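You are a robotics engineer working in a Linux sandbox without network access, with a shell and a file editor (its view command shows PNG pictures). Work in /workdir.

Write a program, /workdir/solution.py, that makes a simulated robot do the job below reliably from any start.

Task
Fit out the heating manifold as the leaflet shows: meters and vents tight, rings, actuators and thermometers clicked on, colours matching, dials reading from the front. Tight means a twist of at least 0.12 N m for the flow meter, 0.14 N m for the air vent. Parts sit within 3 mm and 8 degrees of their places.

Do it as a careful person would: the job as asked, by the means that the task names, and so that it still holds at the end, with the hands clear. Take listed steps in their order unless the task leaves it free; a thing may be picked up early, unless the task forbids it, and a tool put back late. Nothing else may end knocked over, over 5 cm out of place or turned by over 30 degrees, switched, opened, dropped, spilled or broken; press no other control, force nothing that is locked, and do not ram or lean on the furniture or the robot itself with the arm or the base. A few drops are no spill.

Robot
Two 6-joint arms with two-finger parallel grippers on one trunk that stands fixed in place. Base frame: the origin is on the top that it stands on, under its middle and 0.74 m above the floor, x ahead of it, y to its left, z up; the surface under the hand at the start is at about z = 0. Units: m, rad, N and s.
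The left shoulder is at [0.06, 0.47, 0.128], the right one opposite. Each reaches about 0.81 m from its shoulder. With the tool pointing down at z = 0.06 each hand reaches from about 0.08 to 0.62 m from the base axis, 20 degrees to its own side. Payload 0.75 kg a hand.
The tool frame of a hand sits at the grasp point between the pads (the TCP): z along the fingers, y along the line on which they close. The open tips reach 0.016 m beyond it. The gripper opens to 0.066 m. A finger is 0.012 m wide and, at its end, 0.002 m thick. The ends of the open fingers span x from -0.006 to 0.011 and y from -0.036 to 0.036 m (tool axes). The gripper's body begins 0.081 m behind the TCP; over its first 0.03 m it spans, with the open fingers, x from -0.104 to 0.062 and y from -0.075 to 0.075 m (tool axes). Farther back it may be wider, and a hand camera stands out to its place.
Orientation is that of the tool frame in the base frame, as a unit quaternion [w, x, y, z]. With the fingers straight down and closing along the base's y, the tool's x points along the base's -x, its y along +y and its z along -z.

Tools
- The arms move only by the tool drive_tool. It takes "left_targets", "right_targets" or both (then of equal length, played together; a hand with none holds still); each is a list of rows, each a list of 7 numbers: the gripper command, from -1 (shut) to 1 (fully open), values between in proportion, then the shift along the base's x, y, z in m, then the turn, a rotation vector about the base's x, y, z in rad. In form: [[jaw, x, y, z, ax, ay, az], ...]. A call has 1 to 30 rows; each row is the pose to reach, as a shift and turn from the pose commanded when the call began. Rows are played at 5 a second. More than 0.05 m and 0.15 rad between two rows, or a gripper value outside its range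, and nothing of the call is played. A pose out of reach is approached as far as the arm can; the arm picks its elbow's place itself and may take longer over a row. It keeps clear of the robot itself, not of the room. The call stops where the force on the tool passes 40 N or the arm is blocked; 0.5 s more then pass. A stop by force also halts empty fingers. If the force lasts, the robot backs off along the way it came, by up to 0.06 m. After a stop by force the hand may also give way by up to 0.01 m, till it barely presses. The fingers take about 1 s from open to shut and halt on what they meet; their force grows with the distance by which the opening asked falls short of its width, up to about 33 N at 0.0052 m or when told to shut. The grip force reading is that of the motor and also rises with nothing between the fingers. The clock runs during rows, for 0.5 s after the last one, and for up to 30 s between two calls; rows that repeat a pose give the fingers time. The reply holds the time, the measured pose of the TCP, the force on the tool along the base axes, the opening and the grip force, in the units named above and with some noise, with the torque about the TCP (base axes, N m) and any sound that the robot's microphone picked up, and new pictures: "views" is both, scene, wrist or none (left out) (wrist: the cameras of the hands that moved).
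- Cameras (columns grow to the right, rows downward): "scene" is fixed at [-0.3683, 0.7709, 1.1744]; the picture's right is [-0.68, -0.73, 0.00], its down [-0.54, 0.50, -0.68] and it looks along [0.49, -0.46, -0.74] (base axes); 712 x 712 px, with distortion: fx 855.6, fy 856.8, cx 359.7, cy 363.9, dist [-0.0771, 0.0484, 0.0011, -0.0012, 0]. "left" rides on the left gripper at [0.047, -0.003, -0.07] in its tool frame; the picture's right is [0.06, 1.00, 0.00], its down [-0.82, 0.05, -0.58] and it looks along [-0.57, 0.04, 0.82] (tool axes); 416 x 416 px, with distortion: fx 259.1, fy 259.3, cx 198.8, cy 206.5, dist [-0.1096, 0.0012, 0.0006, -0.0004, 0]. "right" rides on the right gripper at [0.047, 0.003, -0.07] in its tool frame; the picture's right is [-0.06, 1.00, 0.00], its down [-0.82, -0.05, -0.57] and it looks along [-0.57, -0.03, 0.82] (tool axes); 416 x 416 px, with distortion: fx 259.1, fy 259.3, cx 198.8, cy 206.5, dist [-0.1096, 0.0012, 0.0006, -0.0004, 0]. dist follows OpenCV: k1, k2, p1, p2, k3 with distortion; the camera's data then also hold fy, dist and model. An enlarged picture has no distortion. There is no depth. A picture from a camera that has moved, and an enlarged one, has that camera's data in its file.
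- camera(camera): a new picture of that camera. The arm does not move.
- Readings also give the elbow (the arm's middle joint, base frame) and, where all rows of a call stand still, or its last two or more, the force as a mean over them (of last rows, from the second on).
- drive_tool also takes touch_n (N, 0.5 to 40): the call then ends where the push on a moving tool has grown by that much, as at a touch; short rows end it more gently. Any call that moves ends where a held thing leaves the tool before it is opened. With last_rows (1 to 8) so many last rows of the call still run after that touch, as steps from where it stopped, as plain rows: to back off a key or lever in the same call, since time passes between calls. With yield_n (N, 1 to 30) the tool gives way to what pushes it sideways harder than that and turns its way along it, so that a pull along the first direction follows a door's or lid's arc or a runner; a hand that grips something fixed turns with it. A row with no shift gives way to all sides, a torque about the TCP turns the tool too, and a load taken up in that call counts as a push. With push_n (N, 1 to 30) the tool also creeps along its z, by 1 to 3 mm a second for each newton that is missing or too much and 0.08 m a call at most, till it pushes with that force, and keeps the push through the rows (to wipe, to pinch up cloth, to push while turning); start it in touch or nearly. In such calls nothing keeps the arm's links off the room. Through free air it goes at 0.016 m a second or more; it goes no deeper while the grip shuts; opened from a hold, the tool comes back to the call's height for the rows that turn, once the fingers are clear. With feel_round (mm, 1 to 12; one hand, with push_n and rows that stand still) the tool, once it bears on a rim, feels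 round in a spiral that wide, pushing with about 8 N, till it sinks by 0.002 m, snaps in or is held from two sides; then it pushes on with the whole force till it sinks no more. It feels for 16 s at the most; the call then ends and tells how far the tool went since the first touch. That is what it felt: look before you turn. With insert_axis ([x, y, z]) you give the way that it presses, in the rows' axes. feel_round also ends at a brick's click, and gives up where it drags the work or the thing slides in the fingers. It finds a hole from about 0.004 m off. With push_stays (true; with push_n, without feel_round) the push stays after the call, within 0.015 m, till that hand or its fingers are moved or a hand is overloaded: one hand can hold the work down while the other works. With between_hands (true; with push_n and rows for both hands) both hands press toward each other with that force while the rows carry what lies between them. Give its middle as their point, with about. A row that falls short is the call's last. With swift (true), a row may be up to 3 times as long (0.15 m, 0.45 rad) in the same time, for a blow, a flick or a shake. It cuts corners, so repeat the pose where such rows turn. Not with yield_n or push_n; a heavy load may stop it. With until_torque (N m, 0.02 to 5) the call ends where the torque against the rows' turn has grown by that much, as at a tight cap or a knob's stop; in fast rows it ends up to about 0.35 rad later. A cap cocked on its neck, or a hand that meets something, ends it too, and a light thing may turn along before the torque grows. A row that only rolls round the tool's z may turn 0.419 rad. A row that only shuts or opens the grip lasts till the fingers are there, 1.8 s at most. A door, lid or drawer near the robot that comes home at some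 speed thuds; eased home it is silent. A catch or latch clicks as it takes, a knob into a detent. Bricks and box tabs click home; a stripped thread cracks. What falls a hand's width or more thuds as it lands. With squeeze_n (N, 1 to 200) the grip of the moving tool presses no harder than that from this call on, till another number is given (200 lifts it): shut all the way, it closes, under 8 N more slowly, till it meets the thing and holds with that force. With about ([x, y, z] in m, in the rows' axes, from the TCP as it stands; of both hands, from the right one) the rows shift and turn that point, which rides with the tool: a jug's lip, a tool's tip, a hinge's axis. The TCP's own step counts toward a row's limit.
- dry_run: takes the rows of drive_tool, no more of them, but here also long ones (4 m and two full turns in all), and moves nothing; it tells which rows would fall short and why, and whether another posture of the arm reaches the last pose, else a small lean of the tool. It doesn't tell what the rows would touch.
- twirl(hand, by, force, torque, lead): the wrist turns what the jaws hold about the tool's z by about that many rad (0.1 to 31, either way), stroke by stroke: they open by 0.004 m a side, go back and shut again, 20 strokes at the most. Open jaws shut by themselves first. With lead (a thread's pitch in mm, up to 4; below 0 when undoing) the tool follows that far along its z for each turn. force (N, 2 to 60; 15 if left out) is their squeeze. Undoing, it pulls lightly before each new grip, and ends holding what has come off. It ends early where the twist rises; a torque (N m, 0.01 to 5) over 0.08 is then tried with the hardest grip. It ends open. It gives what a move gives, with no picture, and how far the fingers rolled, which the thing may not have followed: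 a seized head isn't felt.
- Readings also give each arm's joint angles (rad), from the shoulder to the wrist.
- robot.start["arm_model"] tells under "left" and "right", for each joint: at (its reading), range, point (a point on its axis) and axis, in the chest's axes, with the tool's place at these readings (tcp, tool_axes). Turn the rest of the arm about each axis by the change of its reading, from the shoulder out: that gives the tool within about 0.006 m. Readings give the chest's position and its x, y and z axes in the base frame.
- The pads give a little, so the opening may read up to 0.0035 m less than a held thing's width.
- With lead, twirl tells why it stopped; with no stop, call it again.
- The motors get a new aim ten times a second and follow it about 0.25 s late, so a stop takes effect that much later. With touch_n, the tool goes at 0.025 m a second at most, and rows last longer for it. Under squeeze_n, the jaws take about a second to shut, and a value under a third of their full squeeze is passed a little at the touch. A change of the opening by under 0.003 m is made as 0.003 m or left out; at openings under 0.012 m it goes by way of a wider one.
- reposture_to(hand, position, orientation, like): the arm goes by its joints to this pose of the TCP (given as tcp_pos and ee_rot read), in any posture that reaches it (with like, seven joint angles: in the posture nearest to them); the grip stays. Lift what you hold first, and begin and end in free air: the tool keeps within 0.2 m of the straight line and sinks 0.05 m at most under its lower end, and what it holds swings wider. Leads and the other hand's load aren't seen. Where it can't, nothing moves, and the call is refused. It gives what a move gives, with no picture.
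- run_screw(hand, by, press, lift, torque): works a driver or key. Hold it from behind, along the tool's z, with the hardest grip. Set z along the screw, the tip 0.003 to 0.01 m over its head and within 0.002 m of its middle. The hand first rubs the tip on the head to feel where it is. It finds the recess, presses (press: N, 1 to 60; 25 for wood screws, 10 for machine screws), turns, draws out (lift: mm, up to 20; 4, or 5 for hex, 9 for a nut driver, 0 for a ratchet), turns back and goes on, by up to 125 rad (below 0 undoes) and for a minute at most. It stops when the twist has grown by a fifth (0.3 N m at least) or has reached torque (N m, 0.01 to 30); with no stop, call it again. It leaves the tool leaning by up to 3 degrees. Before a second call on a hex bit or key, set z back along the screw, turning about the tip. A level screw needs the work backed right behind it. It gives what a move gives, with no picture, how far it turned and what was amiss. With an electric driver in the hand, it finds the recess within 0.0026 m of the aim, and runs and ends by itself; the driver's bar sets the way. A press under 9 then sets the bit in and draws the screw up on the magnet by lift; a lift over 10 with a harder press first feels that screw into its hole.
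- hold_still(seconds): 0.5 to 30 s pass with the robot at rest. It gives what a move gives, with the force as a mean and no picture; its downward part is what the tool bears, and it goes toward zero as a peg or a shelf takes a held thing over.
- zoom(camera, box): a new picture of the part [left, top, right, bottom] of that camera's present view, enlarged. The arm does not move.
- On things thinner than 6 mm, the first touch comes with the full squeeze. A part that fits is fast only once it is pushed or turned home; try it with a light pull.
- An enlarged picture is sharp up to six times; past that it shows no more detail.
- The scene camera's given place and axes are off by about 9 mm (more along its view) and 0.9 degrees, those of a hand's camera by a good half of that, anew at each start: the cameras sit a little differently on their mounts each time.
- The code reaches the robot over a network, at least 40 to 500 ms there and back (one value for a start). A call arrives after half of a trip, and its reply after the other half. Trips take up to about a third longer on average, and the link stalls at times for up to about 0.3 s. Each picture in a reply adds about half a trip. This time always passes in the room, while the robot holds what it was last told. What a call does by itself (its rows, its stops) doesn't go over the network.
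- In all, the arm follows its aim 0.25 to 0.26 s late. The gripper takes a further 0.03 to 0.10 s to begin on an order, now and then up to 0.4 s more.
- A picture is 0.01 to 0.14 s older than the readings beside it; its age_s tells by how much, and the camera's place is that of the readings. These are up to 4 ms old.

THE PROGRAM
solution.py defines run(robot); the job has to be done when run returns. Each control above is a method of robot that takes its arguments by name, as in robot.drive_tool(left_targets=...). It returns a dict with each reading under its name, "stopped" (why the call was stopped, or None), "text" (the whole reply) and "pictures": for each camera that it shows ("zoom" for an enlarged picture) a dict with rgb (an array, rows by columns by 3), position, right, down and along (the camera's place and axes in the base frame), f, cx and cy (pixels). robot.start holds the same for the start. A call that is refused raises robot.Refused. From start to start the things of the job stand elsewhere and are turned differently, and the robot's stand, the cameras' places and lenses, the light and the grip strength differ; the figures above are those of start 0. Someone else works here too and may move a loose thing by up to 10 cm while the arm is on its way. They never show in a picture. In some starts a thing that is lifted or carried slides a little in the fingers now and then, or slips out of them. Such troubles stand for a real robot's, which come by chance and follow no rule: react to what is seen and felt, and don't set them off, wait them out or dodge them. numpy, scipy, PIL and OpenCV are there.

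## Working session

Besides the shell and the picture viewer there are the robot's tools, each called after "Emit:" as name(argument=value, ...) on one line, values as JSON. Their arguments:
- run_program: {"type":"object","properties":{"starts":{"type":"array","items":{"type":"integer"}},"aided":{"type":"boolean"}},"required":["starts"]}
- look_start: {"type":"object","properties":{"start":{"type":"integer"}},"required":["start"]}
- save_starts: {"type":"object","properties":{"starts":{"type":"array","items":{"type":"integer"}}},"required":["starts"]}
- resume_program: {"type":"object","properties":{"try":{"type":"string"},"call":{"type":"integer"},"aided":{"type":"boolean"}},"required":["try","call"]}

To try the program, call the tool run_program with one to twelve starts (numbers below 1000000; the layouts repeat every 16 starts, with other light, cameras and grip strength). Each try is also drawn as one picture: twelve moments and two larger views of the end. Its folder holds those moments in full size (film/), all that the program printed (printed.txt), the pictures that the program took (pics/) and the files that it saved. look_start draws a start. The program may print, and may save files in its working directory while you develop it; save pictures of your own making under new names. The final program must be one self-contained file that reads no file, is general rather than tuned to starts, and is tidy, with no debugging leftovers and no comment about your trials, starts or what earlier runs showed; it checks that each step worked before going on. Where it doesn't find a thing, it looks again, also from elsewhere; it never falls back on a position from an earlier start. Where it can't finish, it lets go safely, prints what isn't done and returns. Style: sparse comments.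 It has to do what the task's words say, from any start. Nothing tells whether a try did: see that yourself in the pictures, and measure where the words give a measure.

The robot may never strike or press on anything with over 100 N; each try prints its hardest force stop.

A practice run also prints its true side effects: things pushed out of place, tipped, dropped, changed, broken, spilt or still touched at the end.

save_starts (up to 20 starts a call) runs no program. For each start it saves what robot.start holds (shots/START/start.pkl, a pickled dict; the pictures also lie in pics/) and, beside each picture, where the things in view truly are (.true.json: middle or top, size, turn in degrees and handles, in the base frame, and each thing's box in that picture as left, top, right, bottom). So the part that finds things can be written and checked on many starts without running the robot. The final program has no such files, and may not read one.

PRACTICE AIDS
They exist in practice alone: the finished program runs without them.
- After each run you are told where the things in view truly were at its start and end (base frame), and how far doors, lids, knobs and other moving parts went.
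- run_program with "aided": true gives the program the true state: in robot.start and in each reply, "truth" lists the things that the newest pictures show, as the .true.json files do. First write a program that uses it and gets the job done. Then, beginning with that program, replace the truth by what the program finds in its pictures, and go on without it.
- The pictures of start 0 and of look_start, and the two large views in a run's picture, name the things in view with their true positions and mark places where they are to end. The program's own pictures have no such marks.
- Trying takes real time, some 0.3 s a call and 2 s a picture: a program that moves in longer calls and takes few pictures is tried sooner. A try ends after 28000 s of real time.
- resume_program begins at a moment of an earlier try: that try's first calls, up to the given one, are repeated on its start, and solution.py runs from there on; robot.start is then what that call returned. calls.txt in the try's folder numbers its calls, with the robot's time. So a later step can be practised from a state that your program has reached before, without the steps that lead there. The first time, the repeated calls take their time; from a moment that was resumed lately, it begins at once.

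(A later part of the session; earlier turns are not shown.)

```bash
cd /workdir; cat src/f_plan.py
```

```text
# ---------------------------------------------------------------- planning

YAWS = np.arange(24) * np.pi / 12
TILTS = (0, 0.2, -0.2, 0.45, -0.45, 0.7, -0.7, 0.87)
PLAY, TURNING_PLAY = 12 * MM, 9 * MM
MARGINS = np.interp(hand_skin(0)[:, 2], [-0.081, TIP], [0.02, 0.005])
# The robot may refuse to bring these points of a hand nearer to the foot of its arm.
HAND_POINTS, BASE_DISTANCES = np.array([(-3, 0, -17), (-12, 0, -107)]) * MM, np.array([175, 209]) * MM
NOWHERE = (np.inf, None)
# The cost of setting a thing down on the way.
DETOUR = 10


def cheapest(options):
    return min(options, key=lambda option: option[0], default=NOWHERE)


def slant(hold):
    """The angle between the fingers and the axis of what they hold; 0 for a grip from its top."""
    return float(np.arctan2(hold.axis[0], -hold.axis[2]))


class Room:
    """The obstacles of one moment, without the thing that is being handled."""

    def __init__(self, world, but=None):
        bodies = [(EASEL_BULK if solids is EASEL else solids, pose) for solids, pose in world.bodies([but])] + world.robot
        self.shunned = world.shunned
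        self.solids = [(solid, pose.inv()) for solids, pose in bodies for solid in solids]
        corners = [pose(solid.corners) for solids, pose in bodies for solid in solids]
        self.low, self.high = (np.array([limit(c, 0) for c in corners]) for limit in (np.min, np.max))

    def shares(self, points, margins):
        """For the table and each obstacle near by, the smallest share of a margin that the points leave."""
        margins = np.broadcast_to(margins, len(points))
        shares = [np.min(points[:, 2] / margins)]
        low, high = points.min(0) - margins.max(), points.max(0) + margins.max()
        for k in np.flatnonzero(np.all((self.low < high) & (self.high > low), 1)):
            solid, inverse = self.solids[k]
            near = points[:, 2] - margins < self.high[k, 2]
            if near.any():
                shares.append(np.min(solid.distance(inverse(points[near])) / margins[near]))
        return np.minimum(shares, 1)

    def space(self, points):
        return np.min([solid.distance(inverse(points)) for solid, inverse in self.solids], 0)

    def cost(self, arm, tool, opening):
        """How awkward a pose of the hand is; infinite if it is out of reach or collides."""
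        q, slack = arm.joints_for(tool, 0)
        if slack < 0.006 or not arm.allows(q):
            return np.inf
        shares = self.shares(tool(hand_skin(opening)), MARGINS)
        cramp = np.max(BASE_DISTANCES - np.linalg.norm(tool(HAND_POINTS) - arm.shoulder * (1, 1, 0), axis=1))
        if shares.min() < 0.15 or cramp > 0.035:
            return np.inf
        apart = np.array([norm(tool.minus(other) / np.repeat([0.04, 0.6], 3)) for other in self.shunned])
        failures = np.sum(2 * np.exp(-apart ** 2) + 4 * (apart < 0.25))
        return (3 * np.sum((1 - shares) ** 2) + 3 * (1 + tool.axis[2]) + 0.06 * q[5] ** 2 + 0.2 * q[3] ** 2
                + 20 * max(0.025 - slack, 0) + 2 * max(0.6 - q[4], 0) + 150 * max(cramp, 0) + failures)


def grasps(thing):
    """Poses of the hand that take a thing across its diameter."""
    kind, pose = thing.kind, thing.pose
    for yaw, tilt in itertools.product(YAWS, TILTS):
        tool = hand_pose(pose(EZ * (kind.grip + 5 * MM)), yaw, tilt)
        across = tool.R[:, 1]
        if abs(across @ pose.axis) < 0.135:
            tool = tool.moved(0, swing(across, across - (across @ pose.axis) * pose.axis))
            angle = abs(slant(tool.inv() * pose))
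            tool.p -= tool.R @ (2.5 * MM, 0, TIP - (5 + 3 * np.sin(angle)) * MM)
            if angle < 1.2:
                lowest = (pose.inv() * tool)([(-1.5 * MM, 0, TIP), (8.7 * MM, 0, TIP)])[:, 2].min()
                tool.p += pose.axis * max(kind.grip - lowest, 0)
            yield tool


class Plan:
    """Finds the next move that brings a thing nearer to a site: onto it, upright within reach, or onto its side."""

    def __init__(self, world, arms, thing, site):
        self.arms, self.thing, self.kind, self.site = arms, thing, thing.kind, site
        self.room = Room(world, thing)
        self.middle = world.manifold.p
        self.opening = self.kind.width + PLAY
        self.known = {}

    def remembered(self, method, arm, hold):
        yaw = round(heading(hold.inv().R[:, 1]) / 0.1) if self.kind.dial else 0
        key = method.__name__, arm.name, round(slant(hold) / 0.05), yaw
            self.known[key] = method(arm, hold)

    def turned(self, hold, tilt):
        """The orientations in which a held thing can be let go with its axis at this tilt."""
        carried = Pose(R=DOWN) * hold
        turn = swing(carried.axis, [np.copysign(np.sin(tilt), carried.axis[0]), 0, np.cos(tilt)])
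        return [rot(EZ * yaw) @ rot(turn) @ carried.R for yaw in YAWS] if norm(turn) < 1.15 else []

    def onto_site(self, arm, hold):
        """Cost and pose of the hand where it lets go of the thing on its site."""
        kind, p = self.kind, self.site.pose.p
        if abs(slant(hold)) > (0.8 if kind.dial else 0.3):
            return NOWHERE
        options = []
        for R in [self.site.pose.R] * kind.dial + self.turned(hold, 0):
            tool = Pose([*p[:2], kind.entered if kind.threaded else kind.seat], R) * hold.inv()
            if arm.reaches(Pose([*p[:2], kind.rim + 3 * MM], R) * hold.inv(), 0.003):
                blind = 1 + tool.R[:, 0] @ unit((self.middle - p) * (1, 1, 0))
                askew = abs(self.site.askew(tool * hold))
                cost = self.room.cost(arm, tool, self.opening) + 0.25 * blind + 6 * (askew > 0.01) + askew
                options.append((cost, tool))
        return cheapest(options)

    def spots(self, arms):
        """Free places on the table that suit these arms, the best first."""
        grid = np.stack(np.meshgrid(np.arange(0.1, 0.5, 0.02), np.arange(-0.66, 0.66, 0.02), 0), -1).reshape(-1, 3)
        space = np.minimum(self.room.space(grid + 0.002 * EZ), self.room.space(grid + 0.05 * EZ)) - self.kind.radius
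        cost = np.linalg.norm(grid - self.thing.pose.p * (1, 1, 0), axis=1) - 30 * np.minimum(space, 0.06)
        for arm in arms:
            reach = np.linalg.norm((grid - arm.shoulder)[:, :2], axis=1)
            cost += 12 * np.maximum(np.abs(reach - 0.36) - 0.08, 0) + 100 * (reach > 0.58)
        cost[space < 0.008] = np.inf
        spots = []
        while len(spots) < 4 and cost.min() < 50:
            spots.append(grid[cost.argmin()])
            cost[np.linalg.norm(grid - spots[-1], axis=1) < 0.035] = np.inf
        return spots

    def onward(self, spot):
        """The cost of going on to the site from an upright stand."""
        if tuple(spot) not in self.known:
            self.known[tuple(spot)] = self.best(Thing(self.kind, Pose(spot)), self.onto_site)[0]
        return self.known[tuple(spot)]

    def onto_table(self, arm, hold):
        finisher = min(self.arms, key=lambda arm: norm(arm.shoulder - self.site.pose.p))
        stands = self.turned(hold, 0) if self.kind.tilts[0] == 0 else []
        for base, arms in ((DETOUR, {arm, finisher}), (2 * DETOUR, {arm})):
            for spot in self.spots(arms):
                cost, tool = cheapest((self.room.cost(arm, Pose(spot, R) * hold.inv(), self.opening),
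                                       Pose(spot, R) * hold.inv()) for R in stands)
                if cost < np.inf and (base > DETOUR or self.onward(spot) < np.inf):
                    return base + cost, tool
        options = []
        for spot, R in itertools.product(self.spots({arm}), self.turned(hold, self.kind.side)):
            tool = Pose(spot + EZ * self.kind.resting(R), R) * hold.inv()
            averted = abs(wrap(heading(R[:, 2]) - heading(arm.shoulder - spot)))
            options.append((3 * DETOUR + 3 * averted + self.room.cost(arm, tool, self.opening), tool))
        return cheapest(options)

    def anywhere(self, arm, hold):
        """A pose in which the thing, however it hangs from the upright hand, is just above a free spot."""
        options = []
        for spot, yaw in itertools.product(self.spots({arm}), YAWS):
            tool = hand_pose(spot, yaw)
            tool.p[2] = max(self.kind.resting((tool * hold).R) - (tool.R @ hold.p)[2], TIP + 0.003)
            options.append((self.room.cost(arm, tool, self.opening), tool))
        return cheapest(options)

    def best(self, thing, destination):
        """Cost, arm and grasp with which a thing gets to a destination most easily."""
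        options = []
        for arm in self.arms:
            if norm((thing.middle - arm.shoulder)[:2]) < 0.72:
                options += [(self.room.cost(arm, tool, self.opening), arm, tool) for tool in grasps(thing)]
        best = np.inf, None, None
        for cost, arm, tool in sorted(options, key=lambda option: option[0]):
            if cost + DETOUR * (destination == self.onto_table) >= best[0]:
                break
            cost += self.remembered(destination, arm, tool.inv() * thing.pose)[0]
            best = min(best, (cost, arm, tool), key=lambda option: option[0])
        return best


def site_grasp(arm, site, angle):
    """The grasp from above of the thing on a site, with the hand turned by an angle against its arm."""
    p = np.r_[site.pose.p[:2], max(site.thing.pose.p[2], site.kind.seat) + site.kind.grip + 2 * MM + TIP]
    return hand_pose(p, heading(p - arm.shoulder) + angle)


def rolls(world, arm, site):
    """The widest range of the last joint through which an arm can turn the thing on a site."""
    room, angles = Room(world, site.thing), np.linspace(2.7, -2.7, 19)
    seated = EZ * min(site.kind.seat - site.thing.pose.p[2], 0) * site.kind.threaded
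    free = [room.cost(arm, site_grasp(arm, site, angle).moved(seated), site.kind.width + TURNING_PLAY) < np.inf
            for angle in angles]
    runs, count = ndimage.label(free)
    return max((angles[runs == k + 1] for k in range(count)), key=len, default=[])


def route(world, arm, goal, opening, margin=0.022):
    """Corners of a way to the goal that is no higher and no nearer to the shoulder than it has to be."""
    room, start = Room(world, arm.held), arm.pose
    outline = hand_skin(opening)
    if arm.held:
        outline = np.r_[outline, arm.hold(arm.held.kind.corners)]

    def raised(pose, height, reach=1.0):
        out = (pose.p - arm.shoulder) * (1, 1, 0)
        return pose.moved(EZ * max(height - pose(outline)[:, 2].min(), 0) - unit(out) * max(norm(out) - reach, 0))

    best = 0.1, None
    heights = [0.0] * (norm((goal.p - start.p)[:2]) < 0.03) + [0.08, 0.11, 0.15, 0.19, 0.23]
    for height, reach in itertools.product(heights, (1.0, 0.4, 0.3)):
        corners = [raised(start, height), raised(start, height, reach), raised(goal, height, reach), raised(goal, height)]
        way = arm.way(corners[1:], arm.joints_for(arm.within_reach(corners[0]))[0], 0.025)
        share = 1.0
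        for q in way[np.argsort(-np.abs(np.arange(len(way)) - len(way) / 2))]:
            share = min(share, room.shares(arm.true_pose(q)(outline), margin).min())
            if share <= best[0]:
                break
        if share > best[0]:
            best = share + 0.05, corners + [goal]
        if best[0] >= 1:
            break
    if best[1] is None:
        raise Mishap("no free way")
    return best[1]


def lookout(world, arms, active, points, weights):
    """The arm and pose that show most of the weighted points, and the share of each weight that is left then."""
    options = []
    for arm, reach, azimuth, turn in itertools.product(arms, (0.2, 0.3, 0.4, 0.5), np.arange(-5, 6) * 0.33,
                                                       (0, 0.9, -0.9, 1.8, -1.8)):
        tool = hand_pose(arm.shoulder * (1, 1, 0) + rot(EZ * azimuth) @ (reach, 0, 0.175), azimuth + turn, -0.2)
        local = (tool * arm.true_mount).inv()(points)
        distance = np.linalg.norm(local, axis=1)
        seen = np.all(np.abs(local[:, :2]) < 0.7 * local[:, 2:], 1) * np.clip((SIGHT - 0.02 - distance) / 0.08, 0, 1)
        effort = 1 + 0.15 * (arm is not active) + 0.3 * norm(tool.p - arm.pose.p) + 0.02 * abs(turn)
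        options.append((seen * np.where(local[:, 1] < 0, 1, 0.5) @ weights / effort, effort, arm, tool, seen))
    room, best, tried = Room(world), (0, None, None, None), 0
    for _, effort, arm, tool, seen in sorted(options, key=lambda option: -option[0]):
        if arm.reaches(tool) and room.shares(tool(hand_skin(OPEN)), 0.03).min() > 0.99:
            eye = tool(arm.true_mount.p)
            distance = np.linalg.norm(points - eye, axis=1)
            fingers = [(FINGERS[side], tool * Pose(side * EY * OPEN / 2)) for side in (-1, 1)]
            clear = cast(world.bodies() + world.robot + fingers, eye, (points - eye) / distance[:, None])[0] > distance
            left = 1 - seen * np.where(clear, 0.93, 0.4)
            best = max(best, (seen * clear @ weights / effort, arm, tool, left), key=lambda option: option[0])
            tried += 1
            if tried == 14:
                break
    return best[1:]
```

```bash
cd /workdir; cat src/g_job.py
```

```text
# ---------------------------------------------------------------- the job

# Yaw of the hand against its arm, tilt, and distance of the pictures by which an arm is calibrated.
STUDIES = [(0, 0, 0.34), (0.7, -0.1, 0.3), (1.3, -0.35, 0.28), (0, 0.3, 0.36), (-0.7, -0.2, 0.28),
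           (-1.3, -0.35, 0.28), (0, -0.3, 0.26)]
PROOF = 30
TIGHT = 0.23
ASKEW = 0.07
# Sideways offsets of the tries at a hole.
TRIES = np.array([(0, 0), (0, 0), (1, 0), (-1, 0), (0, 1), (0, -1)]) * 1.2 * MM


class Job:
    def __init__(self, robot):
        self.robot = robot
        self.arms = [Arm(robot, name) for name in ("left", "right")]
        self.active = None
        self.world = World()
        self.trying = []

    def run(self):
        try:
            self.prepare()
        except (Mishap, self.robot.Refused) as trouble:
            print("Nothing is fitted:", trouble)
            return
        for site in self.world.sites * 2:
            if not site.done and (site.under is None or site.under.done):
                self.fit(site)
            if all(other.done for other in self.world.sites if other.kind is site.kind):
                self.world.things = [thing for thing in self.world.things if thing.kind is not site.kind or thing.site]
        self.finish()

    def finish(self):
        self.attempt(self.park, self.active) or self.attempt(self.park, self.active)
        for site in self.world.sites:
            if not site.done:
                print("Not done:", site.name)

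    def attempt(self, step, *arguments):
        """Whether a step went well; if not, the hand draws back and the pose that it was trying is shunned."""
        self.trying = []
        try:
            step(*arguments)
            return True
        except (Mishap, self.robot.Refused) as trouble:
            print("Trying again after:", trouble)
        self.world.shunned += self.trying
        try:
            self.recover(self.active)
        except (Mishap, self.robot.Refused) as trouble:
            print("Could not draw back:", trouble)
        return False

    def recover(self, arm):
        arm.bear(arm.pose)
        if arm.held and not self.grips(arm, arm.held.kind):
            arm.held.pose = arm.pose * arm.hold
            self.world.lose(arm.held)
            arm.held = None
        if not arm.held and arm.jaw < -0.99 and arm.width > 0.004:
            arm.grip(arm.width + PLAY)
        arm.follow([arm.pose.moved(EZ * np.clip(0.17 - arm.pose.p[2], 0.005, 0.05))], 0.01)
        arm.anchor()

    # ---- getting about and looking

    def travel(self, arm, goal, opening=None):
        if self.active not in (None, arm):
            self.park(self.active)
        self.active = arm
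        arm.follow(route(self.world, arm, goal, max(arm.width, opening or 0)), jaw=opening)

    def rest_pose(self, arm, azimuth=0.85):
        azimuth *= np.sign(arm.shoulder[1])
        return hand_pose(arm.shoulder * (1, 1, 0) + rot(EZ * azimuth) @ (0.27, 0, 0.25), azimuth)

    def park(self, arm):
        self.travel(arm, self.rest_pose(arm))

    def look(self, arm, site=None):
        view = arm.look()
        if arm.held:
            arm.held.pose = arm.pose * arm.hold
        arm.sight(view, self.world.bodies() + arm.fingers(), [0], focus=site and site.pose.p + EZ * 0.015)
        if arm.held:
            self.check_hold(arm, view)
        self.world.survey(view, arm.fingers())
        return view

    def prepare(self):
        world = self.world
        for arm in self.arms:
            arm.anchor()
            azimuth = heading(arm.pose.p - arm.shoulder) * np.sign(arm.shoulder[1])
            arm.follow([self.rest_pose(arm, azimuth), self.rest_pose(arm)], jaw=OPEN)
        self.find_furniture()
        views = [(view, arm.fingers(arm.true_pose(view.q))) for arm in self.arms[::-1] for view in self.study(arm)]
        world.robot = [(TRUNK, Pose(np.mean([arm.shoulder - arm.chain.shoulder for arm in self.arms], 0) * (1, 1, 0)))]
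        world.robot += [(ARM_BASE, Pose(arm.shoulder * (1, 1, 0))) for arm in self.arms]
        world.lay_out(world.read_labels([view for view, _ in views]))
        for view, hand in views * (world.easel_proof <= PROOF):
            world.find_easel(view, hand)
        for view, hand in views:
            world.easel = world.refit(view, hand, 1, 0.007)
            world.survey(view, hand)
        self.search(KINDS)

    def find_furniture(self):
        """Tries the scene camera with the arms in various places, then the hands' cameras."""
        world = self.world
        for azimuth in (1.5, 0.2, 0.85):
            world.find_furniture(View(self.robot.camera(camera="scene")["pictures"]["scene"]), 0.012)
            if world.easel_proof > PROOF:
                break
            for arm in self.arms:
                arm.follow([self.rest_pose(arm, azimuth)])
        for arm in self.arms:
            if world.manifold is None:
                arm.follow([self.rest_pose(arm, -0.95).moved(EZ * 0.05)])
                world.find_furniture(arm.look(), 0.05)
                arm.follow([self.rest_pose(arm)])
        if world.manifold is None:
            raise Mishap("the manifold was not found")

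    def study(self, arm):
        """Calibrates an arm by pictures of its fingers and of the manifold."""
        world, room = self.world, Room(self.world)
        for aside in (0.06, 0.0, 0.12):
            target = world.manifold([-0.02, aside * np.sign(arm.shoulder[1]), 0.04])
            views = []
            arm.forget()
            for turn, tilt, distance in STUDIES:
                pose = hand_pose(target, heading(target - arm.shoulder) + turn, tilt)
                pose.p -= pose.R @ arm.mount([0, -0.25 * distance, distance])
                pose.p[2] = max(pose.p[2], 0.18)
                margin = 0.03 if views else 0.07
                while norm((pose.p - arm.shoulder)[:2]) > 0.28 and not (
                        arm.reaches(pose, 0.02) and room.shares(pose(hand_skin(OPEN)), margin).min() > 0.99):
                    pose.p -= 0.01 * unit((pose.p - arm.shoulder) * (1, 1, 0))
                self.travel(arm, pose, OPEN)
                view = arm.look()
                if len(views) < 2:
                    arm.sight(view, arm.fingers(Pose()), [0, 1], on_hand=True)
                if arm.sight(view, world.furniture() + arm.fingers(), [0]):
                    views.append(view)
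            if len(views) >= 5:
                for view in views:
                    view.pose = arm.camera_model(view.q)[0]
                return views
        raise Mishap(f"the {arm.name} hand's camera does not make out the manifold")

    def search(self, kinds):
        """Looks from one place after another until no thing of these kinds is missing."""
        world = self.world
        grid = np.stack(np.meshgrid(np.arange(-0.02, 0.66, 0.025), np.arange(-0.85, 0.9, 0.025), 0), -1).reshape(-1, 3)
        points = np.array([p + EZ * (level + 0.012) for p in grid for level in world.levels(p)])
        weights = np.exp(-np.sum(((points - world.manifold.p) / (0.3, 0.55, 1)) ** 2, 1))
        for kind in kinds:
            if kind in world.last_seen and world.missing(kind):
                weights += 20 * np.exp(-np.sum((points - world.last_seen[kind])[:, :2] ** 2, 1) / 0.11 ** 2)
        for _ in range(36):
            if not any(world.missing(kind) for kind in kinds):
                return
            arm, tool, left = lookout(world, self.arms, self.active, points, weights)
            weights *= left
            if self.attempt(self.travel, arm, tool, OPEN):
                self.look(arm)

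    # ---- one part

    def fit(self, site):
        site.mishaps, self.world.shunned = 0, []
        for _ in range(40):
            step = self.deliver if self.active.held else self.fasten if site.thing else self.fetch
            site.mishaps += not self.attempt(step, site)
            if site.done or site.mishaps > 11:
                break
        for _ in range(3):
            if self.active.held:
                self.attempt(self.deliver, site, True)

    def grips(self, arm, kind):
        return arm.jaw < -0.99 and -0.005 < arm.width - kind.width < 0.003

    def hover(self, tool, thing):
        top = thing.pose(thing.kind.corners)[:, 2].max()
        return tool.moved(EZ * max(top + 0.014 - tool(hand_skin(0))[:, 2].min(), 0.025))

    def choose(self, site):
        """The thing to take next for a site, with the arm and its grasp."""
        things = self.world.loose(site.kind)
        things.sort(key=lambda thing: (not thing.upright, norm(thing.middle - site.pose.p)))
        plans, options = [Plan(self.world, self.arms, thing, site) for thing in things], []
        for direct, plan in itertools.product((True, False), plans):
            options.append((*plan.best(plan.thing, plan.onto_site if direct else plan.onto_table), plan.thing))
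            if cheapest(options)[0] < (DETOUR if direct else 2 * DETOUR):
                break
        if cheapest(options)[0] == np.inf:
            for thing in things:
                self.world.lose(thing)
            site.mishaps += 3
            raise Mishap(f"no {site.kind.name} can be taken")
        return cheapest(options)[1:]

    def fetch(self, site):
        world, kind = self.world, site.kind
        if world.missing(kind):
            self.search([kind])
        for thing in world.loose(kind):
            if thing.upright and norm((thing.pose.p - site.pose.p)[:2]) < 0.003 and thing.pose.p[2] < kind.entered + 0.002:
                site.thing, thing.site = thing, site
                return
        arm, grasp, thing = self.choose(site)
        before, thing.range, self.trying = thing.pose, np.inf, [grasp]
        self.travel(arm, self.hover(grasp, thing), kind.width + 2 * PLAY)
        self.look(arm)
        if thing not in world.present:
            if thing in world.things:
                world.lose(thing)
            raise Mishap(f"the {kind.name} is not where it was seen")
        change = thing.pose.minus(before)
        if norm(change[:3]) > 0.01 or norm(change[3:]) > 0.3:
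            return
        grasp = Pose(thing.pose.p, rot(swing(before.axis, thing.pose.axis)) @ before.R) * before.inv() * grasp
        if Room(world, thing).cost(arm, grasp, kind.width + PLAY) == np.inf:
            return
        arm.follow([self.hover(grasp, thing).moved(-0.008 * EZ), grasp.moved(0.006 * EZ)], 0.015, jaw=kind.width + PLAY)
        arm.settle(grasp.moved(0.005 * EZ), 0.002)
        self.close_on(arm, kind, grasp, 0.004)
        arm.held, arm.hold, thing.held, self.trying = thing, arm.pose.inv() * thing.pose, True, []
        arm.hold.p -= EY * arm.hold(EZ * kind.grip)[1]
        arm.follow([arm.pose.moved(EZ * (kind.stem + 0.012))], 0.01)

    def close_on(self, arm, kind, grasp, speed, opening=None):
        arm.follow([grasp], speed, opening)
        if arm.settle(grasp, 0.0011) > 0.0035:
            raise Mishap(f"the hand did not get to the {kind.name}")
        arm.grip(0)
        if not self.grips(arm, kind):
            raise Mishap(f"the fingers did not close on the {kind.name}")

    def check_hold(self, arm, view):
        """Measures how the thing lies in the fingers; it may have slid."""
        thing, tool = arm.held, arm.pose
        thing.pose = tool * arm.hold
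        bodies, pivot = [thing.body] + self.world.bodies([thing]) + arm.fingers(), tool(EZ * 0.01)
        snug = Fit(view, bodies, [0], pivot, freedom([0.0015, 0.0015, 0.0002], 0, thing.pose.R), 2.5).refine()
        slid = Fit(view, bodies, [0], pivot, freedom([0.004, 0.001, 0.004], [0.02, 0.12, 0], tool.R), 2.5)
        slid.search((7, 4), 800).refine()
        differs = (slid.motion() * thing.pose).minus(snug.motion() * thing.pose)
        fit = slid if slid.count > 1.3 * snug.count and (abs(differs[2]) > 0.002 or norm(differs[3:]) > 0.05) else snug
        if fit.count < 15 or fit.share < 0.4:
            return
        thing.pose = fit.motion() * thing.pose
        if thing.kind.dial:
            self.world.read_dial(view, thing, arm.fingers())
        arm.hold = tool.inv() * thing.pose

    def deliver(self, site, set_aside=False):
        arm = self.active
        thing, kind, hold = arm.held, arm.held.kind, arm.hold
        plan = Plan(self.world, self.arms, thing, site)
        cost, tool = NOWHERE if set_aside else plan.onto_site(arm, hold)
        direct = cost < np.inf
        if not direct:
            cost, tool = plan.onto_table(arm, hold)
            if cost == np.inf:
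                cost, tool = plan.anywhere(arm, hold)
            if cost == np.inf:
                raise Mishap(f"there is no room to set the {kind.name} down")
        goal = tool * hold
        above = Pose([*goal.p[:2], kind.rim if direct else goal.p[2]], goal.R).moved(EZ * 0.016)
        self.travel(arm, above * hold.inv())
        self.look(arm, site if direct else None)
        if not self.grips(arm, kind):
            raise Mishap(f"the {kind.name} has left the fingers")
        change = arm.hold.minus(hold)
        if norm(change[:3]) > 0.005 or norm(change[3:]) > 0.12:
            return
        self.trying = [tool]
        if direct:
            self.insert(arm, site, goal)
        else:
            self.set_down(arm, goal)

    def align(self, arm, pose, tolerance):
        """Brings the origin of the held thing to a pose just short of where it will touch."""
        tool = pose * arm.hold.inv()
        arm.follow([tool], 0.008)
        arm.settle(tool, tolerance, arm.hold.p)

    def let_go(self, arm, pose):
        thing = arm.held
        arm.bear(arm.pose)
        arm.grip(thing.kind.width + PLAY)
        thing.pose, thing.held, thing.range, arm.held = pose, False, np.inf, None
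        return thing

    def set_down(self, arm, goal):
        self.align(arm, goal.moved(EZ * 0.003), 0.0015)
        arm.follow([goal.moved(EZ * -0.001) * arm.hold.inv()], 0.003, bearing=True)
        arm.bear(goal * arm.hold.inv(), 2)
        rests = arm.pose * arm.hold
        thing = self.let_go(arm, Pose([*rests.p[:2], goal.p[2]], goal.R))
        arm.follow([self.hover(arm.pose, thing)], 0.012)
        self.look(arm)

    def insert(self, arm, site, goal):
        kind = site.kind

        def tool_at(z):
            return Pose([*(goal.p[:2] + offset), z], goal.R) * arm.hold.inv()

        def height():
            return (arm.pose * arm.hold).p[2]

        arm.sounds, first = "", max(kind.entered, kind.rim - 0.009)
        for offset in TRIES:
            self.align(arm, tool_at(kind.rim + 0.003) * arm.hold, 0.0009)
            arm.follow([tool_at(first)], 0.003, bearing=True)
            arm.bear(tool_at(first), 3)
            if height() < (kind.rim + first) / 2:
                break
            arm.bear(arm.pose)
            arm.follow([arm.pose.moved(EZ * 0.007)], 0.008)
        else:
            raise Mishap(f"the {kind.name} caught on the rim")
        if kind.entered < first:
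            arm.follow([tool_at(kind.entered)], 0.006, bearing=True)
            arm.bear(tool_at(kind.entered), 4)
            if height() > kind.entered + 0.004:
                raise Mishap(f"the {kind.name} stuck on its way")
        if kind.press and (not kind.dial or arm.held.dial_read and abs(site.askew(arm.pose * arm.hold)) < ASKEW):
            self.press(arm, (12, 22, 30))
        site.thing = self.let_go(arm, Pose([*goal.p[:2], height()], goal.R))
        site.thing.site, site.clicked = site, "snap" in arm.sounds
        self.leave(arm, site)

    def press(self, arm, forces):
        pose = arm.pose.moved(EZ * -0.002)
        for force in forces:
            if "snap" not in arm.sounds:
                arm.bear(Pose([*pose.p[:2], min(pose.p[2], arm.pose.p[2] - 0.002)], pose.R), force)

    def inspect(self, arm, site):
        """Checks that the site's thing is there, and measures how high it stands."""
        view = self.look(arm, site)
        if not self.world.check_site(view, site, arm.fingers()):
            self.world.lose(site.thing)
            self.world.survey(view, arm.fingers())
            raise Mishap(f"the {site.name} is not in its place")

    def fasten(self, site):
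        kind = site.kind
        if kind.threaded:
            self.screw(site)
        if kind.dial:
            self.turn_dial(site)
        if kind.press and not site.clicked:
            self.press_on_top(site)
            if kind.dial:
                self.turn_dial(site)
        if site.thing.pose.p[2] > kind.seat + 0.0025 and not site.clicked:
            site.thing.site = site.thing = None
            raise Mishap(f"the {site.name} stands too high")
        site.done = True

    def press_on_top(self, site):
        kind, thing = site.kind, site.thing
        room = Room(self.world, thing)
        options = []
        for arm, yaw, tilt in itertools.product(self.arms, YAWS, (0, 0.2, -0.2)):
            tool = hand_pose(thing.pose(EZ * kind.top), yaw, tilt)
            tool.p -= tool.R @ (3.6 * MM - 5 * MM * np.sign(tilt), 0, TIP)
            options.append((room.cost(arm, tool, kind.press) + 3 * abs(tilt) + (arm is not self.active), arm, tool))
        cost, arm, tool = cheapest(options)
        if cost == np.inf:
            raise Mishap(f"the {site.name} cannot be reached")
        self.trying = [tool]
        self.travel(arm, tool.moved(EZ * 0.018), kind.press)
        self.look(arm, site)
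        arm.sounds = ""
        arm.follow([tool.moved(EZ * 0.003)], 0.008)
        arm.settle(tool.moved(EZ * 0.0025), 0.0008)
        arm.follow([tool.moved(EZ * -0.001)], 0.003, bearing=True)
        self.press(arm, (15, 28, 34, 39, 44))
        site.clicked = "snap" in arm.sounds
        arm.bear(arm.pose)
        arm.follow([tool.moved(EZ * 0.02)], 0.01)
        arm.grip(kind.width + PLAY)
        self.inspect(arm, site)
        if not site.clicked and (site.mishaps < 2 or thing.pose.p[2] > kind.seat + 0.001):
            raise Mishap(f"the {site.name} did not click")

    def turner(self, site):
        """The arm that turns a site's thing best, and the ends of its stroke."""
        angles, arm = max(((rolls(self.world, arm, site), arm) for arm in self.arms),
                          key=lambda option: len(option[0]) - 20 * norm(option[1].shoulder - site.pose.p))
        if len(angles) < 3:
            raise Mishap(f"the {site.name} cannot be turned")
        return arm, angles[0], angles[-1]

    def take_hold(self, arm, site, angle):
        """Grips the thing on a site from above, after a look at it."""
        grasp = site_grasp(arm, site, angle)
        if norm((grasp.p - arm.pose.p)[:2]) > 0.004 or norm(grasp.minus(arm.pose)[3:]) > 0.3 or arm.jaw < -0.99:
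            self.travel(arm, self.hover(grasp, site.thing), site.kind.width + TURNING_PLAY)
        self.inspect(arm, site)
        self.close_on(arm, site.kind, site_grasp(arm, site, angle), 0.012, site.kind.width + TURNING_PLAY)

    def leave(self, arm, site):
        arm.follow([self.hover(arm.pose, site.thing)], 0.012)
        self.inspect(arm, site)

    def turn_dial(self, site):
        for _ in range(5):
            if site.thing.dial_read and abs(site.askew(site.thing.pose)) < ASKEW:
                return
            arm, first, last = self.turner(site)
            by = np.clip(site.askew(site.thing.pose), last - first, first - last)
            self.take_hold(arm, site, (first + last + by) / 2)
            arm.roll(by)
            arm.grip(site.kind.width + TURNING_PLAY)
            site.thing.pose, site.thing.dial_read = site.thing.pose.moved(0, -EZ * by), False
            self.leave(arm, site)
        raise Mishap(f"the {site.name} does not read from the front")

    def screw(self, site):
        arm, first, last = self.turner(site)
        idle, twists = [0.12], [0.0]
        for _ in range(int(60 / (first - last))):
            self.take_hold(arm, site, first)
            arm.bear(arm.pose.moved(EZ * -0.001), 3)
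            rolled, left = 0, (site.thing.pose.p[2] - site.kind.seat - 0.0008) / PITCH * 2 * np.pi
            while rolled < first - last - 0.2 and twists[-1] < TIGHT:
                by = 0.08 if max(twists[-2:]) > 0.07 else 0.2 if rolled > left else 0.41
                reading = arm.roll(by)
                twists.append(reading - np.median(idle))
                idle += [reading] * bool(twists[-1] < 0.07)
                rolled += by
            arm.bear(arm.pose)
            arm.grip(site.kind.width + TURNING_PLAY)
            if twists[-1] >= TIGHT:
                return self.leave(arm, site)
            arm.roll(-rolled)
        raise Mishap(f"the {site.name} does not get tight")


def run(robot):
    Job(robot).run()
```

```bash
cd /workdir; cat src/e_world.py
```

```text
# ---------------------------------------------------------------- what is where

class Thing:
    def __init__(self, kind, pose):
        self.kind, self.pose = kind, pose
        self.range = np.inf
        self.site = None
        self.held = False
        self.dial_read = False

    @property
    def body(self):
        return self.kind.solids, self.pose

    @property
    def middle(self):
        return self.pose(EZ * self.kind.height / 2)

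    @property
    def upright(self):
        return self.pose.axis[2] > 0.97

    @property
    def loose(self):
        return self.site is None and not self.held

    def overlaps(self, other):
        return norm(self.middle - other.middle) < 0.4 * (self.kind.width + other.kind.width)


class Site:
    """The place of a part; under is the site of the part that carries it."""

    def __init__(self, kind, name, manifold, x, y, under=None):
        self.kind, self.name, self.under = kind, f"{kind.name} {name}", under
        self.pose = manifold * Pose([x * MM, y * MM, kind.seat])
        self.thing = None
        self.clicked = self.done = False
        self.mishaps = 0

    def askew(self, pose):
        """By how much a dial in this pose is turned from the way it has to read."""
        return wrap(pose.yaw - self.pose.yaw) if self.kind.dial else 0.0


def locate(view, parts, others, starts, shift, turn, doubt=0.012):
    """The best fit and pose of some bodies that stand together on the table, from several starts."""
    results = []
    for x, y, yaw in starts:
        pose = Pose([x, y, 0], rot(EZ * yaw))
        for wide in (True, False):
            bodies = [(solids, pose * at) for solids, at in parts] + others
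            play = freedom([shift, shift, 0], [0, 0, turn]) if wide else freedom(0.007, [doubt, doubt, 0.03])
            fit = Fit(view, bodies, range(len(parts)), pose.p, play, 4 if wide else 3)
            fit.search((12, 8, 5), 3000) if wide else fit.search((8, 4), 600).refine()
            pose = fit.motion() * pose
        results.append((fit, pose))
    return max(results, key=lambda result: result[0].count * result[0].share)


def borne_out(fit, gain):
    """Whether edges and colours together show a thing; the clearer its edges, the less its colours count."""
    if fit.count >= 60:
        return gain > np.interp(fit.share, [0.42, 0.5, 0.6, 0.7], [3, 2, 1.4, -0.3])
    return fit.count >= 18 and fit.share > 0.6 and gain > 1.4


def flat(view, pose):
    """The pose on the table that looks the same from this view."""
    return Pose(view.on_level(view.project(pose.p), 0), rot(EZ * pose.yaw))


def dial_angle(view, pose, others):
    """How far the top of a dial's scale is turned from the x axis of its pose, or None if it can't be read."""
    angles, radii = np.meshgrid(np.radians(np.arange(360)), np.arange(4, 16, 0.5))
    x, y = radii * np.cos(angles), radii * np.sin(angles)
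    points = pose(np.stack([x, y, 33.8 + 0 * x], -1) * MM)
    uv, distance = view.project(points), np.linalg.norm(points - view.pose.p, axis=-1)
    clear = view.free(uv) & (cast(others, view.pose.p, view.rays(uv).reshape(-1, 3))[0].reshape(x.shape) > distance)

    def spectrum(ink, weight):
        total, count = (ndimage.gaussian_filter1d(a, 25, mode="wrap") for a in (ink * weight, weight + 1e-6))
        return np.fft.rfft(unit((ink - total / count) * weight * np.sqrt(radii)))

    wanted = spectrum(ndimage.map_coordinates(DIAL_PRINT, [180 - 10 * x, 180 - 10 * y], order=1), np.ones(x.shape))
    matches = []
    for shift in itertools.product(np.arange(-2, 3) * 0.5 * MM, repeat=2):
        ink = -np.log(view.sample(view.project(points + pose.R[:, :2] @ shift)).min(-1) + 10)
        matches.append(np.fft.irfft(spectrum(ink, clear) * wanted.conj()).sum(0))
    match = np.max(matches, 0)
    best = wrap(angles[0, match.argmax()])
    rival = match[np.abs(wrap(angles[0] - best)) > 0.3].max()
    return best if match.max() > max(0.55, 1.25 * rival) else None


class World:
    """The furniture and the parts, in a frame that is tied to the manifold as the scene camera first saw it."""

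    def __init__(self):
        self.solids = manifold_solids()
        self.manifold = self.easel = self.tray = None
        self.easel_proof = 0
        self.robot = []
        self.things, self.sites, self.present = [], [], []
        self.last_seen = {}
        self.shunned = []

    def furniture(self):
        pieces = [(self.solids, self.manifold), (EASEL, self.easel), (TRAY, self.tray)]
        return [piece for piece in pieces if piece[1] is not None]

    def bodies(self, but=()):
        return self.furniture() + [thing.body for thing in self.things if thing not in but]

    def loose(self, kind):
        return [thing for thing in self.things if thing.kind is kind and thing.loose]

    def missing(self, kind):
        return max(kind.count - sum(thing.kind is kind for thing in self.things), 0)

    def lose(self, thing):
        self.things.remove(thing)
        self.last_seen[thing.kind] = thing.middle
        if thing.site:
            thing.site.thing, thing.site.clicked, thing.site.done = None, False, False

    # ---- furniture

    def find_furniture(self, view, doubt):
        """Looks for the manifold and what stands round it; doubt is how far off the camera's axes may be."""
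        dark = ndimage.binary_opening(view.rgb.max(2) < 0.55 * np.median(view.rgb.max(2)), iterations=5)
        view.blocked = ndimage.binary_dilation(dark, iterations=3)
        starts = [(0.3, y, 0) for y in (-0.2, -0.08, 0.04, 0.16, 0.28)]
        fit, pose = locate(view, [(self.solids, Pose())], [], starts, 0.06, 0.2, doubt)
        if fit.count > 110 and fit.share > 0.52:
            self.manifold = self.manifold or flat(view, pose)
            view.pose = self.manifold * pose.inv() * view.pose
            self.find_easel(view, [])
            self.find_tray(view)

    def find_easel(self, view, hand):
        starts = [(*self.manifold([0.16, y, 0])[:2], self.manifold.yaw + turn)
                  for y in (-0.08, 0, 0.08) for turn in (-0.25, 0, 0.25)]
        fit, pose = locate(view, [(EASEL, Pose())], self.furniture()[:1] + hand, starts, 0.05, 0.12)
        if fit.count * fit.share >= self.easel_proof:
            self.easel, self.easel_proof = flat(view, pose), fit.count * fit.share

    def find_tray(self, view):
        stock = [THERMOMETERS["blue"], THERMOMETERS["red"], VENT, VENT] + [METER] * 4
        parts = [(TRAY, Pose())] + [(kind.solids, Pose(slot + EZ * (TRAY_TOP - kind.stem)))
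                                    for kind, slot in zip(stock, SLOTS)]
        starts = [(x, y, yaw) for x in (0.27, 0.41) for y in (0.22, 0.33, 0.44, 0.55, 0.66) for yaw in (-0.3, 0.3)
                  if view.free(view.project([x, y, TRAY_TOP]))]
        if starts:
            fit, pose = locate(view, parts, self.furniture(), starts, 0.04, 0.2)
            if fit.count > 150 and fit.share > 0.6:
                self.tray = flat(view, pose)

    def refit(self, view, hand, index, doubt):
        """The pose of a piece of furniture, corrected by a picture if it shows enough of it."""
        pose = self.furniture()[index][1]
        fit = Fit(view, self.bodies() + hand, [index], pose.p, freedom([doubt, doubt, 0], [0, 0, 6 * doubt]), 4)
        fit.search((7, 4), 600).refine()
        return fit.motion() * pose if fit.count > 60 and fit.share > 0.6 else pose

    def read_labels(self, views):
        """The colour of each station's label."""
        misfit = np.zeros((len(STATIONS), len(ROOMS)))
        for view in views:
            for row, y in zip(misfit, STATIONS):
                spots = [(x, y + dy, 4.2) for x in (-92, -89, -82, -79) for dy in range(-20, 21, 4)]
                patch = Patch(view, [(self.solids, self.manifold)], view.project(self.manifold(np.array(spots) * MM)))
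                row += patch.misfit[patch.seen][:, [STUFF.index(colour) for colour in ROOMS]].sum(0)
        rooms = [ROOMS[k] for k in linear_sum_assignment(misfit)[1]]
        self.solids = manifold_solids(rooms)
        return rooms

    def lay_out(self, rooms):
        """The sites in the leaflet's order."""
        def site(kind, name, x, y, under=None):
            self.sites.append(Site(kind, name, self.manifold, x, y, under))
            return self.sites[-1]

        stations = list(zip(rooms, STATIONS))
        meters = [(room, y, site(METER, "for " + room, ROW, y)) for room, y in stations[::-1]]
        site(VENT, "on the supply bar", ROW, VENT_Y)
        site(VENT, "on the return bar", -ROW, VENT_Y)
        for room, y, meter in meters:
            site(COLLAR, "for " + room, ROW, y, meter)
        rings = [(room, y, site(RING, "for " + room, -ROW, y)) for room, y in stations]
        for room, y, ring in rings:
            site(ACTUATORS[room], "on its valve", -ROW, y, ring)
        site(THERMOMETERS["red"], "on the supply bar", ROW, WELL_Y)
        site(THERMOMETERS["blue"], "on the return bar", -ROW, WELL_Y)

    def levels(self, p):
        """The heights on which a thing may rest over this point."""
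        x, y, _ = self.manifold.inv()(p) / MM
        if self.tray and TRAY[0].distance(self.tray.inv()([[p[0], p[1], 0.01]]))[0] < 0:
            return [TRAY_TOP]
        if EASEL_BULK[0].distance(self.easel.inv()([[p[0], p[1], 0.002]]))[0] < 0:
            return []
        if -97.5 < x < 77.5 and -180 < y < 210:
            return [4 * MM] + [58 * MM] * bool(abs(x) < 65)
        return [0.0]

    # ---- parts

    def judge(self, view, others, thing):
        """The pose of a resting thing that fits the picture, near to the one that it has; else None."""
        kind, middle, pose = thing.kind, thing.middle, thing.pose
        patch = patch_around(view, others, middle, kind.radius + 0.004)
        for play in (freedom([0.004, 0.004, 0.0004], [0, 0, 0 if abs(pose.axis[2]) > 0.999 else 0.15]),
                     freedom(0.004, 0.15)):
            fit = Fit(view, [(kind.solids, pose)] + others, [0], middle, play, 2.5)
            pose = fit.search((7, 4), 500).refine((4, 2.5, 1.5)).motion() * pose
            _, gain, in_sight = patch.gain((kind.solids, pose))
            if in_sight > 0.6 and borne_out(fit, gain):
                return pose
            if gain < -0.3 or norm(middle - view.pose.p) > 0.2:
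                break
        return None

    def survey(self, view, hand):
        """Drops the loose things that are gone, measures those seen better than before, and adds the new ones."""
        if self.tray is None:
            self.find_tray(view)
        elif view.inside(view.project(self.tray.p), 40) and norm(view.pose.p - self.tray.p) < SIGHT:
            self.tray = self.refit(view, hand, 2, 0.003)
        doubted, guesses, self.present = [], [], []
        for thing in list(self.things):
            distance = norm(thing.middle - view.pose.p)
            if thing.loose and distance < min(SIGHT, 2.5 * thing.range) and in_view(view, thing.middle):
                patch = patch_around(view, self.bodies([thing]) + hand, thing.middle, thing.kind.radius)
                total, gain, in_sight = patch.gain(thing.body)
                if in_sight > 0.7 and gain < -0.7:
                    self.lose(thing)
                elif in_sight > 0.6 and (distance < 0.85 * thing.range or gain < 1.2):
                    doubted.append(thing)
                    guesses.append((1.1 * total, Thing(thing.kind, thing.pose)))
        guesses += self.guesses(view, self.bodies(doubted) + hand)
        for _, guess in sorted(guesses, key=lambda guess: -guess[0] * (1.3 if guess[1].upright else 1)):
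            replaced = [thing for thing in self.things if guess.overlaps(thing)]
            if all(thing in doubted for thing in replaced):
                pose = self.judge(view, self.bodies(replaced) + hand, guess)
                if pose is not None:
                    thing = self.replace(replaced, guess.kind, pose)
                    thing.range = norm(thing.middle - view.pose.p)
                    doubted = [other for other in doubted if other not in replaced]
                    self.present.append(thing)
        for thing in self.present:
            if thing.kind.dial and thing.pose.axis[2] > 0.5 and thing.range < 0.3:
                self.read_dial(view, thing, hand)

    def replace(self, things, kind, pose):
        """Puts a thing in the place of some others; one of its kind among them is taken to be the same."""
        thing = next((thing for thing in things if thing.kind is kind), Thing(kind, pose))
        thing.pose = Pose(pose.p, rot(swing(thing.pose.axis, pose.axis)) @ thing.pose.R)
        self.things = [other for other in self.things if other not in things] + [thing]
        return thing

    def check_site(self, view, site, hand):
        """Whether the site's thing is there; measures how high it stands and how its dial is turned."""
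        thing, kind = site.thing, site.kind
        others = self.bodies([thing]) + hand
        pose = Pose([*site.pose.p[:2], kind.seat if site.clicked else thing.pose.p[2]], thing.pose.R)
        play = freedom([0.0004, 0.0004, 0.0004 if site.clicked else 0.003], [0.01, 0.01, 0])
        fit = Fit(view, [(kind.solids, pose)] + others, [0], pose.p, play, 2.5).search((4,), 300).refine()
        fitted = fit.motion() * pose
        good = fit.count >= 15 and fit.share > 0.55 and norm((fitted.p - pose.p)[:2]) < 0.002
        thing.pose = Pose([*pose.p[:2], fitted.p[2]], pose.R) if good else pose
        if kind.dial:
            self.read_dial(view, thing, hand)
        gain = patch_around(view, others, thing.middle, kind.radius).gain(thing.body)[1]
        return gain > (-0.3 if good or site.clicked else 0.7)

    def read_dial(self, view, thing, hand):
        angle = dial_angle(view, thing.pose, self.bodies([thing]) + hand)
        if angle is not None:
            thing.pose, thing.dial_read = thing.pose * Pose(R=rot(EZ * angle)), True
        return angle

    def guesses(self, view, bodies):
        """Things that would account for patches of colour that the bodies do not explain, each with its score."""
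        kinds = [kind for kind in KINDS if self.missing(kind) or self.loose(kind)]
        grid = np.stack(np.meshgrid(*(np.arange(0, n, 2) for n in view.size)), -1)
        whole = Patch(view, bodies, grid.reshape(-1, 2), 4)
        shape = grid.shape[:2]
        expected = whole.stuff.reshape(shape)
        usual = np.min([np.where(ndimage.binary_dilation(expected == stuff, iterations=2).ravel(),
                                 whole.misfit[:, stuff], np.inf) for stuff in np.unique(expected)], 0)
        floor = view.on_level(grid, 0.02).reshape(-1, 3)
        leaflet = ndimage.binary_dilation(whole.owner.reshape(shape) == 1, iterations=3).ravel()
        near = (np.linalg.norm(floor - view.pose.p, axis=1) < SIGHT) & ~leaflet
        guesses = []
        for kind in kinds:
            marked = near & (whole.misfit[:, kind.stuff] < np.minimum(usual - 1, 0))
            labels, count = ndimage.label(ndimage.binary_closing(marked.reshape(shape), iterations=2))
            sizes = np.bincount(labels.ravel() * marked, minlength=count + 1)
            for label in np.argsort(-sizes[1:])[:8] + 1:
                if sizes[label] < 7:
                    break
                uv = grid.reshape(-1, 2)[(labels.ravel() == label) & marked].mean(0)
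                across = kind.width * view.f[0] / 2 / norm(view.on_level(uv, 0.03) - view.pose.p)
                if 0.06 * across ** 2 < sizes[label] < 4 * across ** 2:
                    guesses += self.postures(view, bodies, kind, uv)
        stands = [Thing(site.kind, Pose([*site.pose.p[:2], site.kind.entered])) for site in self.sites
                  if site.thing is None and site.kind in self.last_seen and (site.under is None or site.under.done)]
        stands += [Thing(kind, self.tray * Pose(slot + EZ * (TRAY_TOP - kind.stem)))
                   for kind in kinds if kind.stem and self.tray for slot in SLOTS]
        for thing in stands:
            if self.missing(thing.kind) and in_view(view, thing.middle) and norm(thing.middle - view.pose.p) < SIGHT:
                total, gain, _ = whole.gain(thing.body)
                guesses += [(1.2 * total, thing)] * bool(gain > 0)
        return guesses

    def postures(self, view, bodies, kind, uv):
        """The likeliest ways in which a thing rests whose mark shows at this pixel."""
        patch = patch_around(view, bodies, view.on_level(uv, 0.03), 1.6 * kind.radius, 44)
        guesses = []
        for level in (0.0, TRAY_TOP) + (4 * MM, 58 * MM) * (kind in self.last_seen):
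            for tilt in kind.tilts:
                options = []
                for yaw in np.arange(16) * np.pi / 8 if 0.1 < tilt < 3 else [0]:
                    R = rot(EZ * yaw) @ rot(EY * tilt)
                    z = kind.resting(R, level) - kind.stem * (tilt == 0 and level == TRAY_TOP)
                    mark = view.on_level(uv, z + R[2, 2] * kind.mark)
                    thing = Thing(kind, Pose(mark - R[:, 2] * kind.mark, R))
                    if level not in self.levels(thing.middle):
                        continue
                    shown = patch.rays[cast([thing.body], patch.eye, patch.rays)[1] == kind.stuff]
                    if len(shown):
                        thing.pose.p += mark - view.on_level(view.project(patch.eye + shown.mean(0)), mark[2])
                        total, gain, in_sight = patch.gain(thing.body)
                        options += [(total, thing)] * bool(gain > 0.4 and in_sight > 0.6)
                guesses += sorted(options, key=lambda option: -option[0])[:1]
        return guesses


SIGHT = 0.42


def in_view(view, point):
    off = point - view.pose.p
    return off @ view.pose.axis > 0.6 * norm(off) and view.inside(view.project(point), 8)
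```

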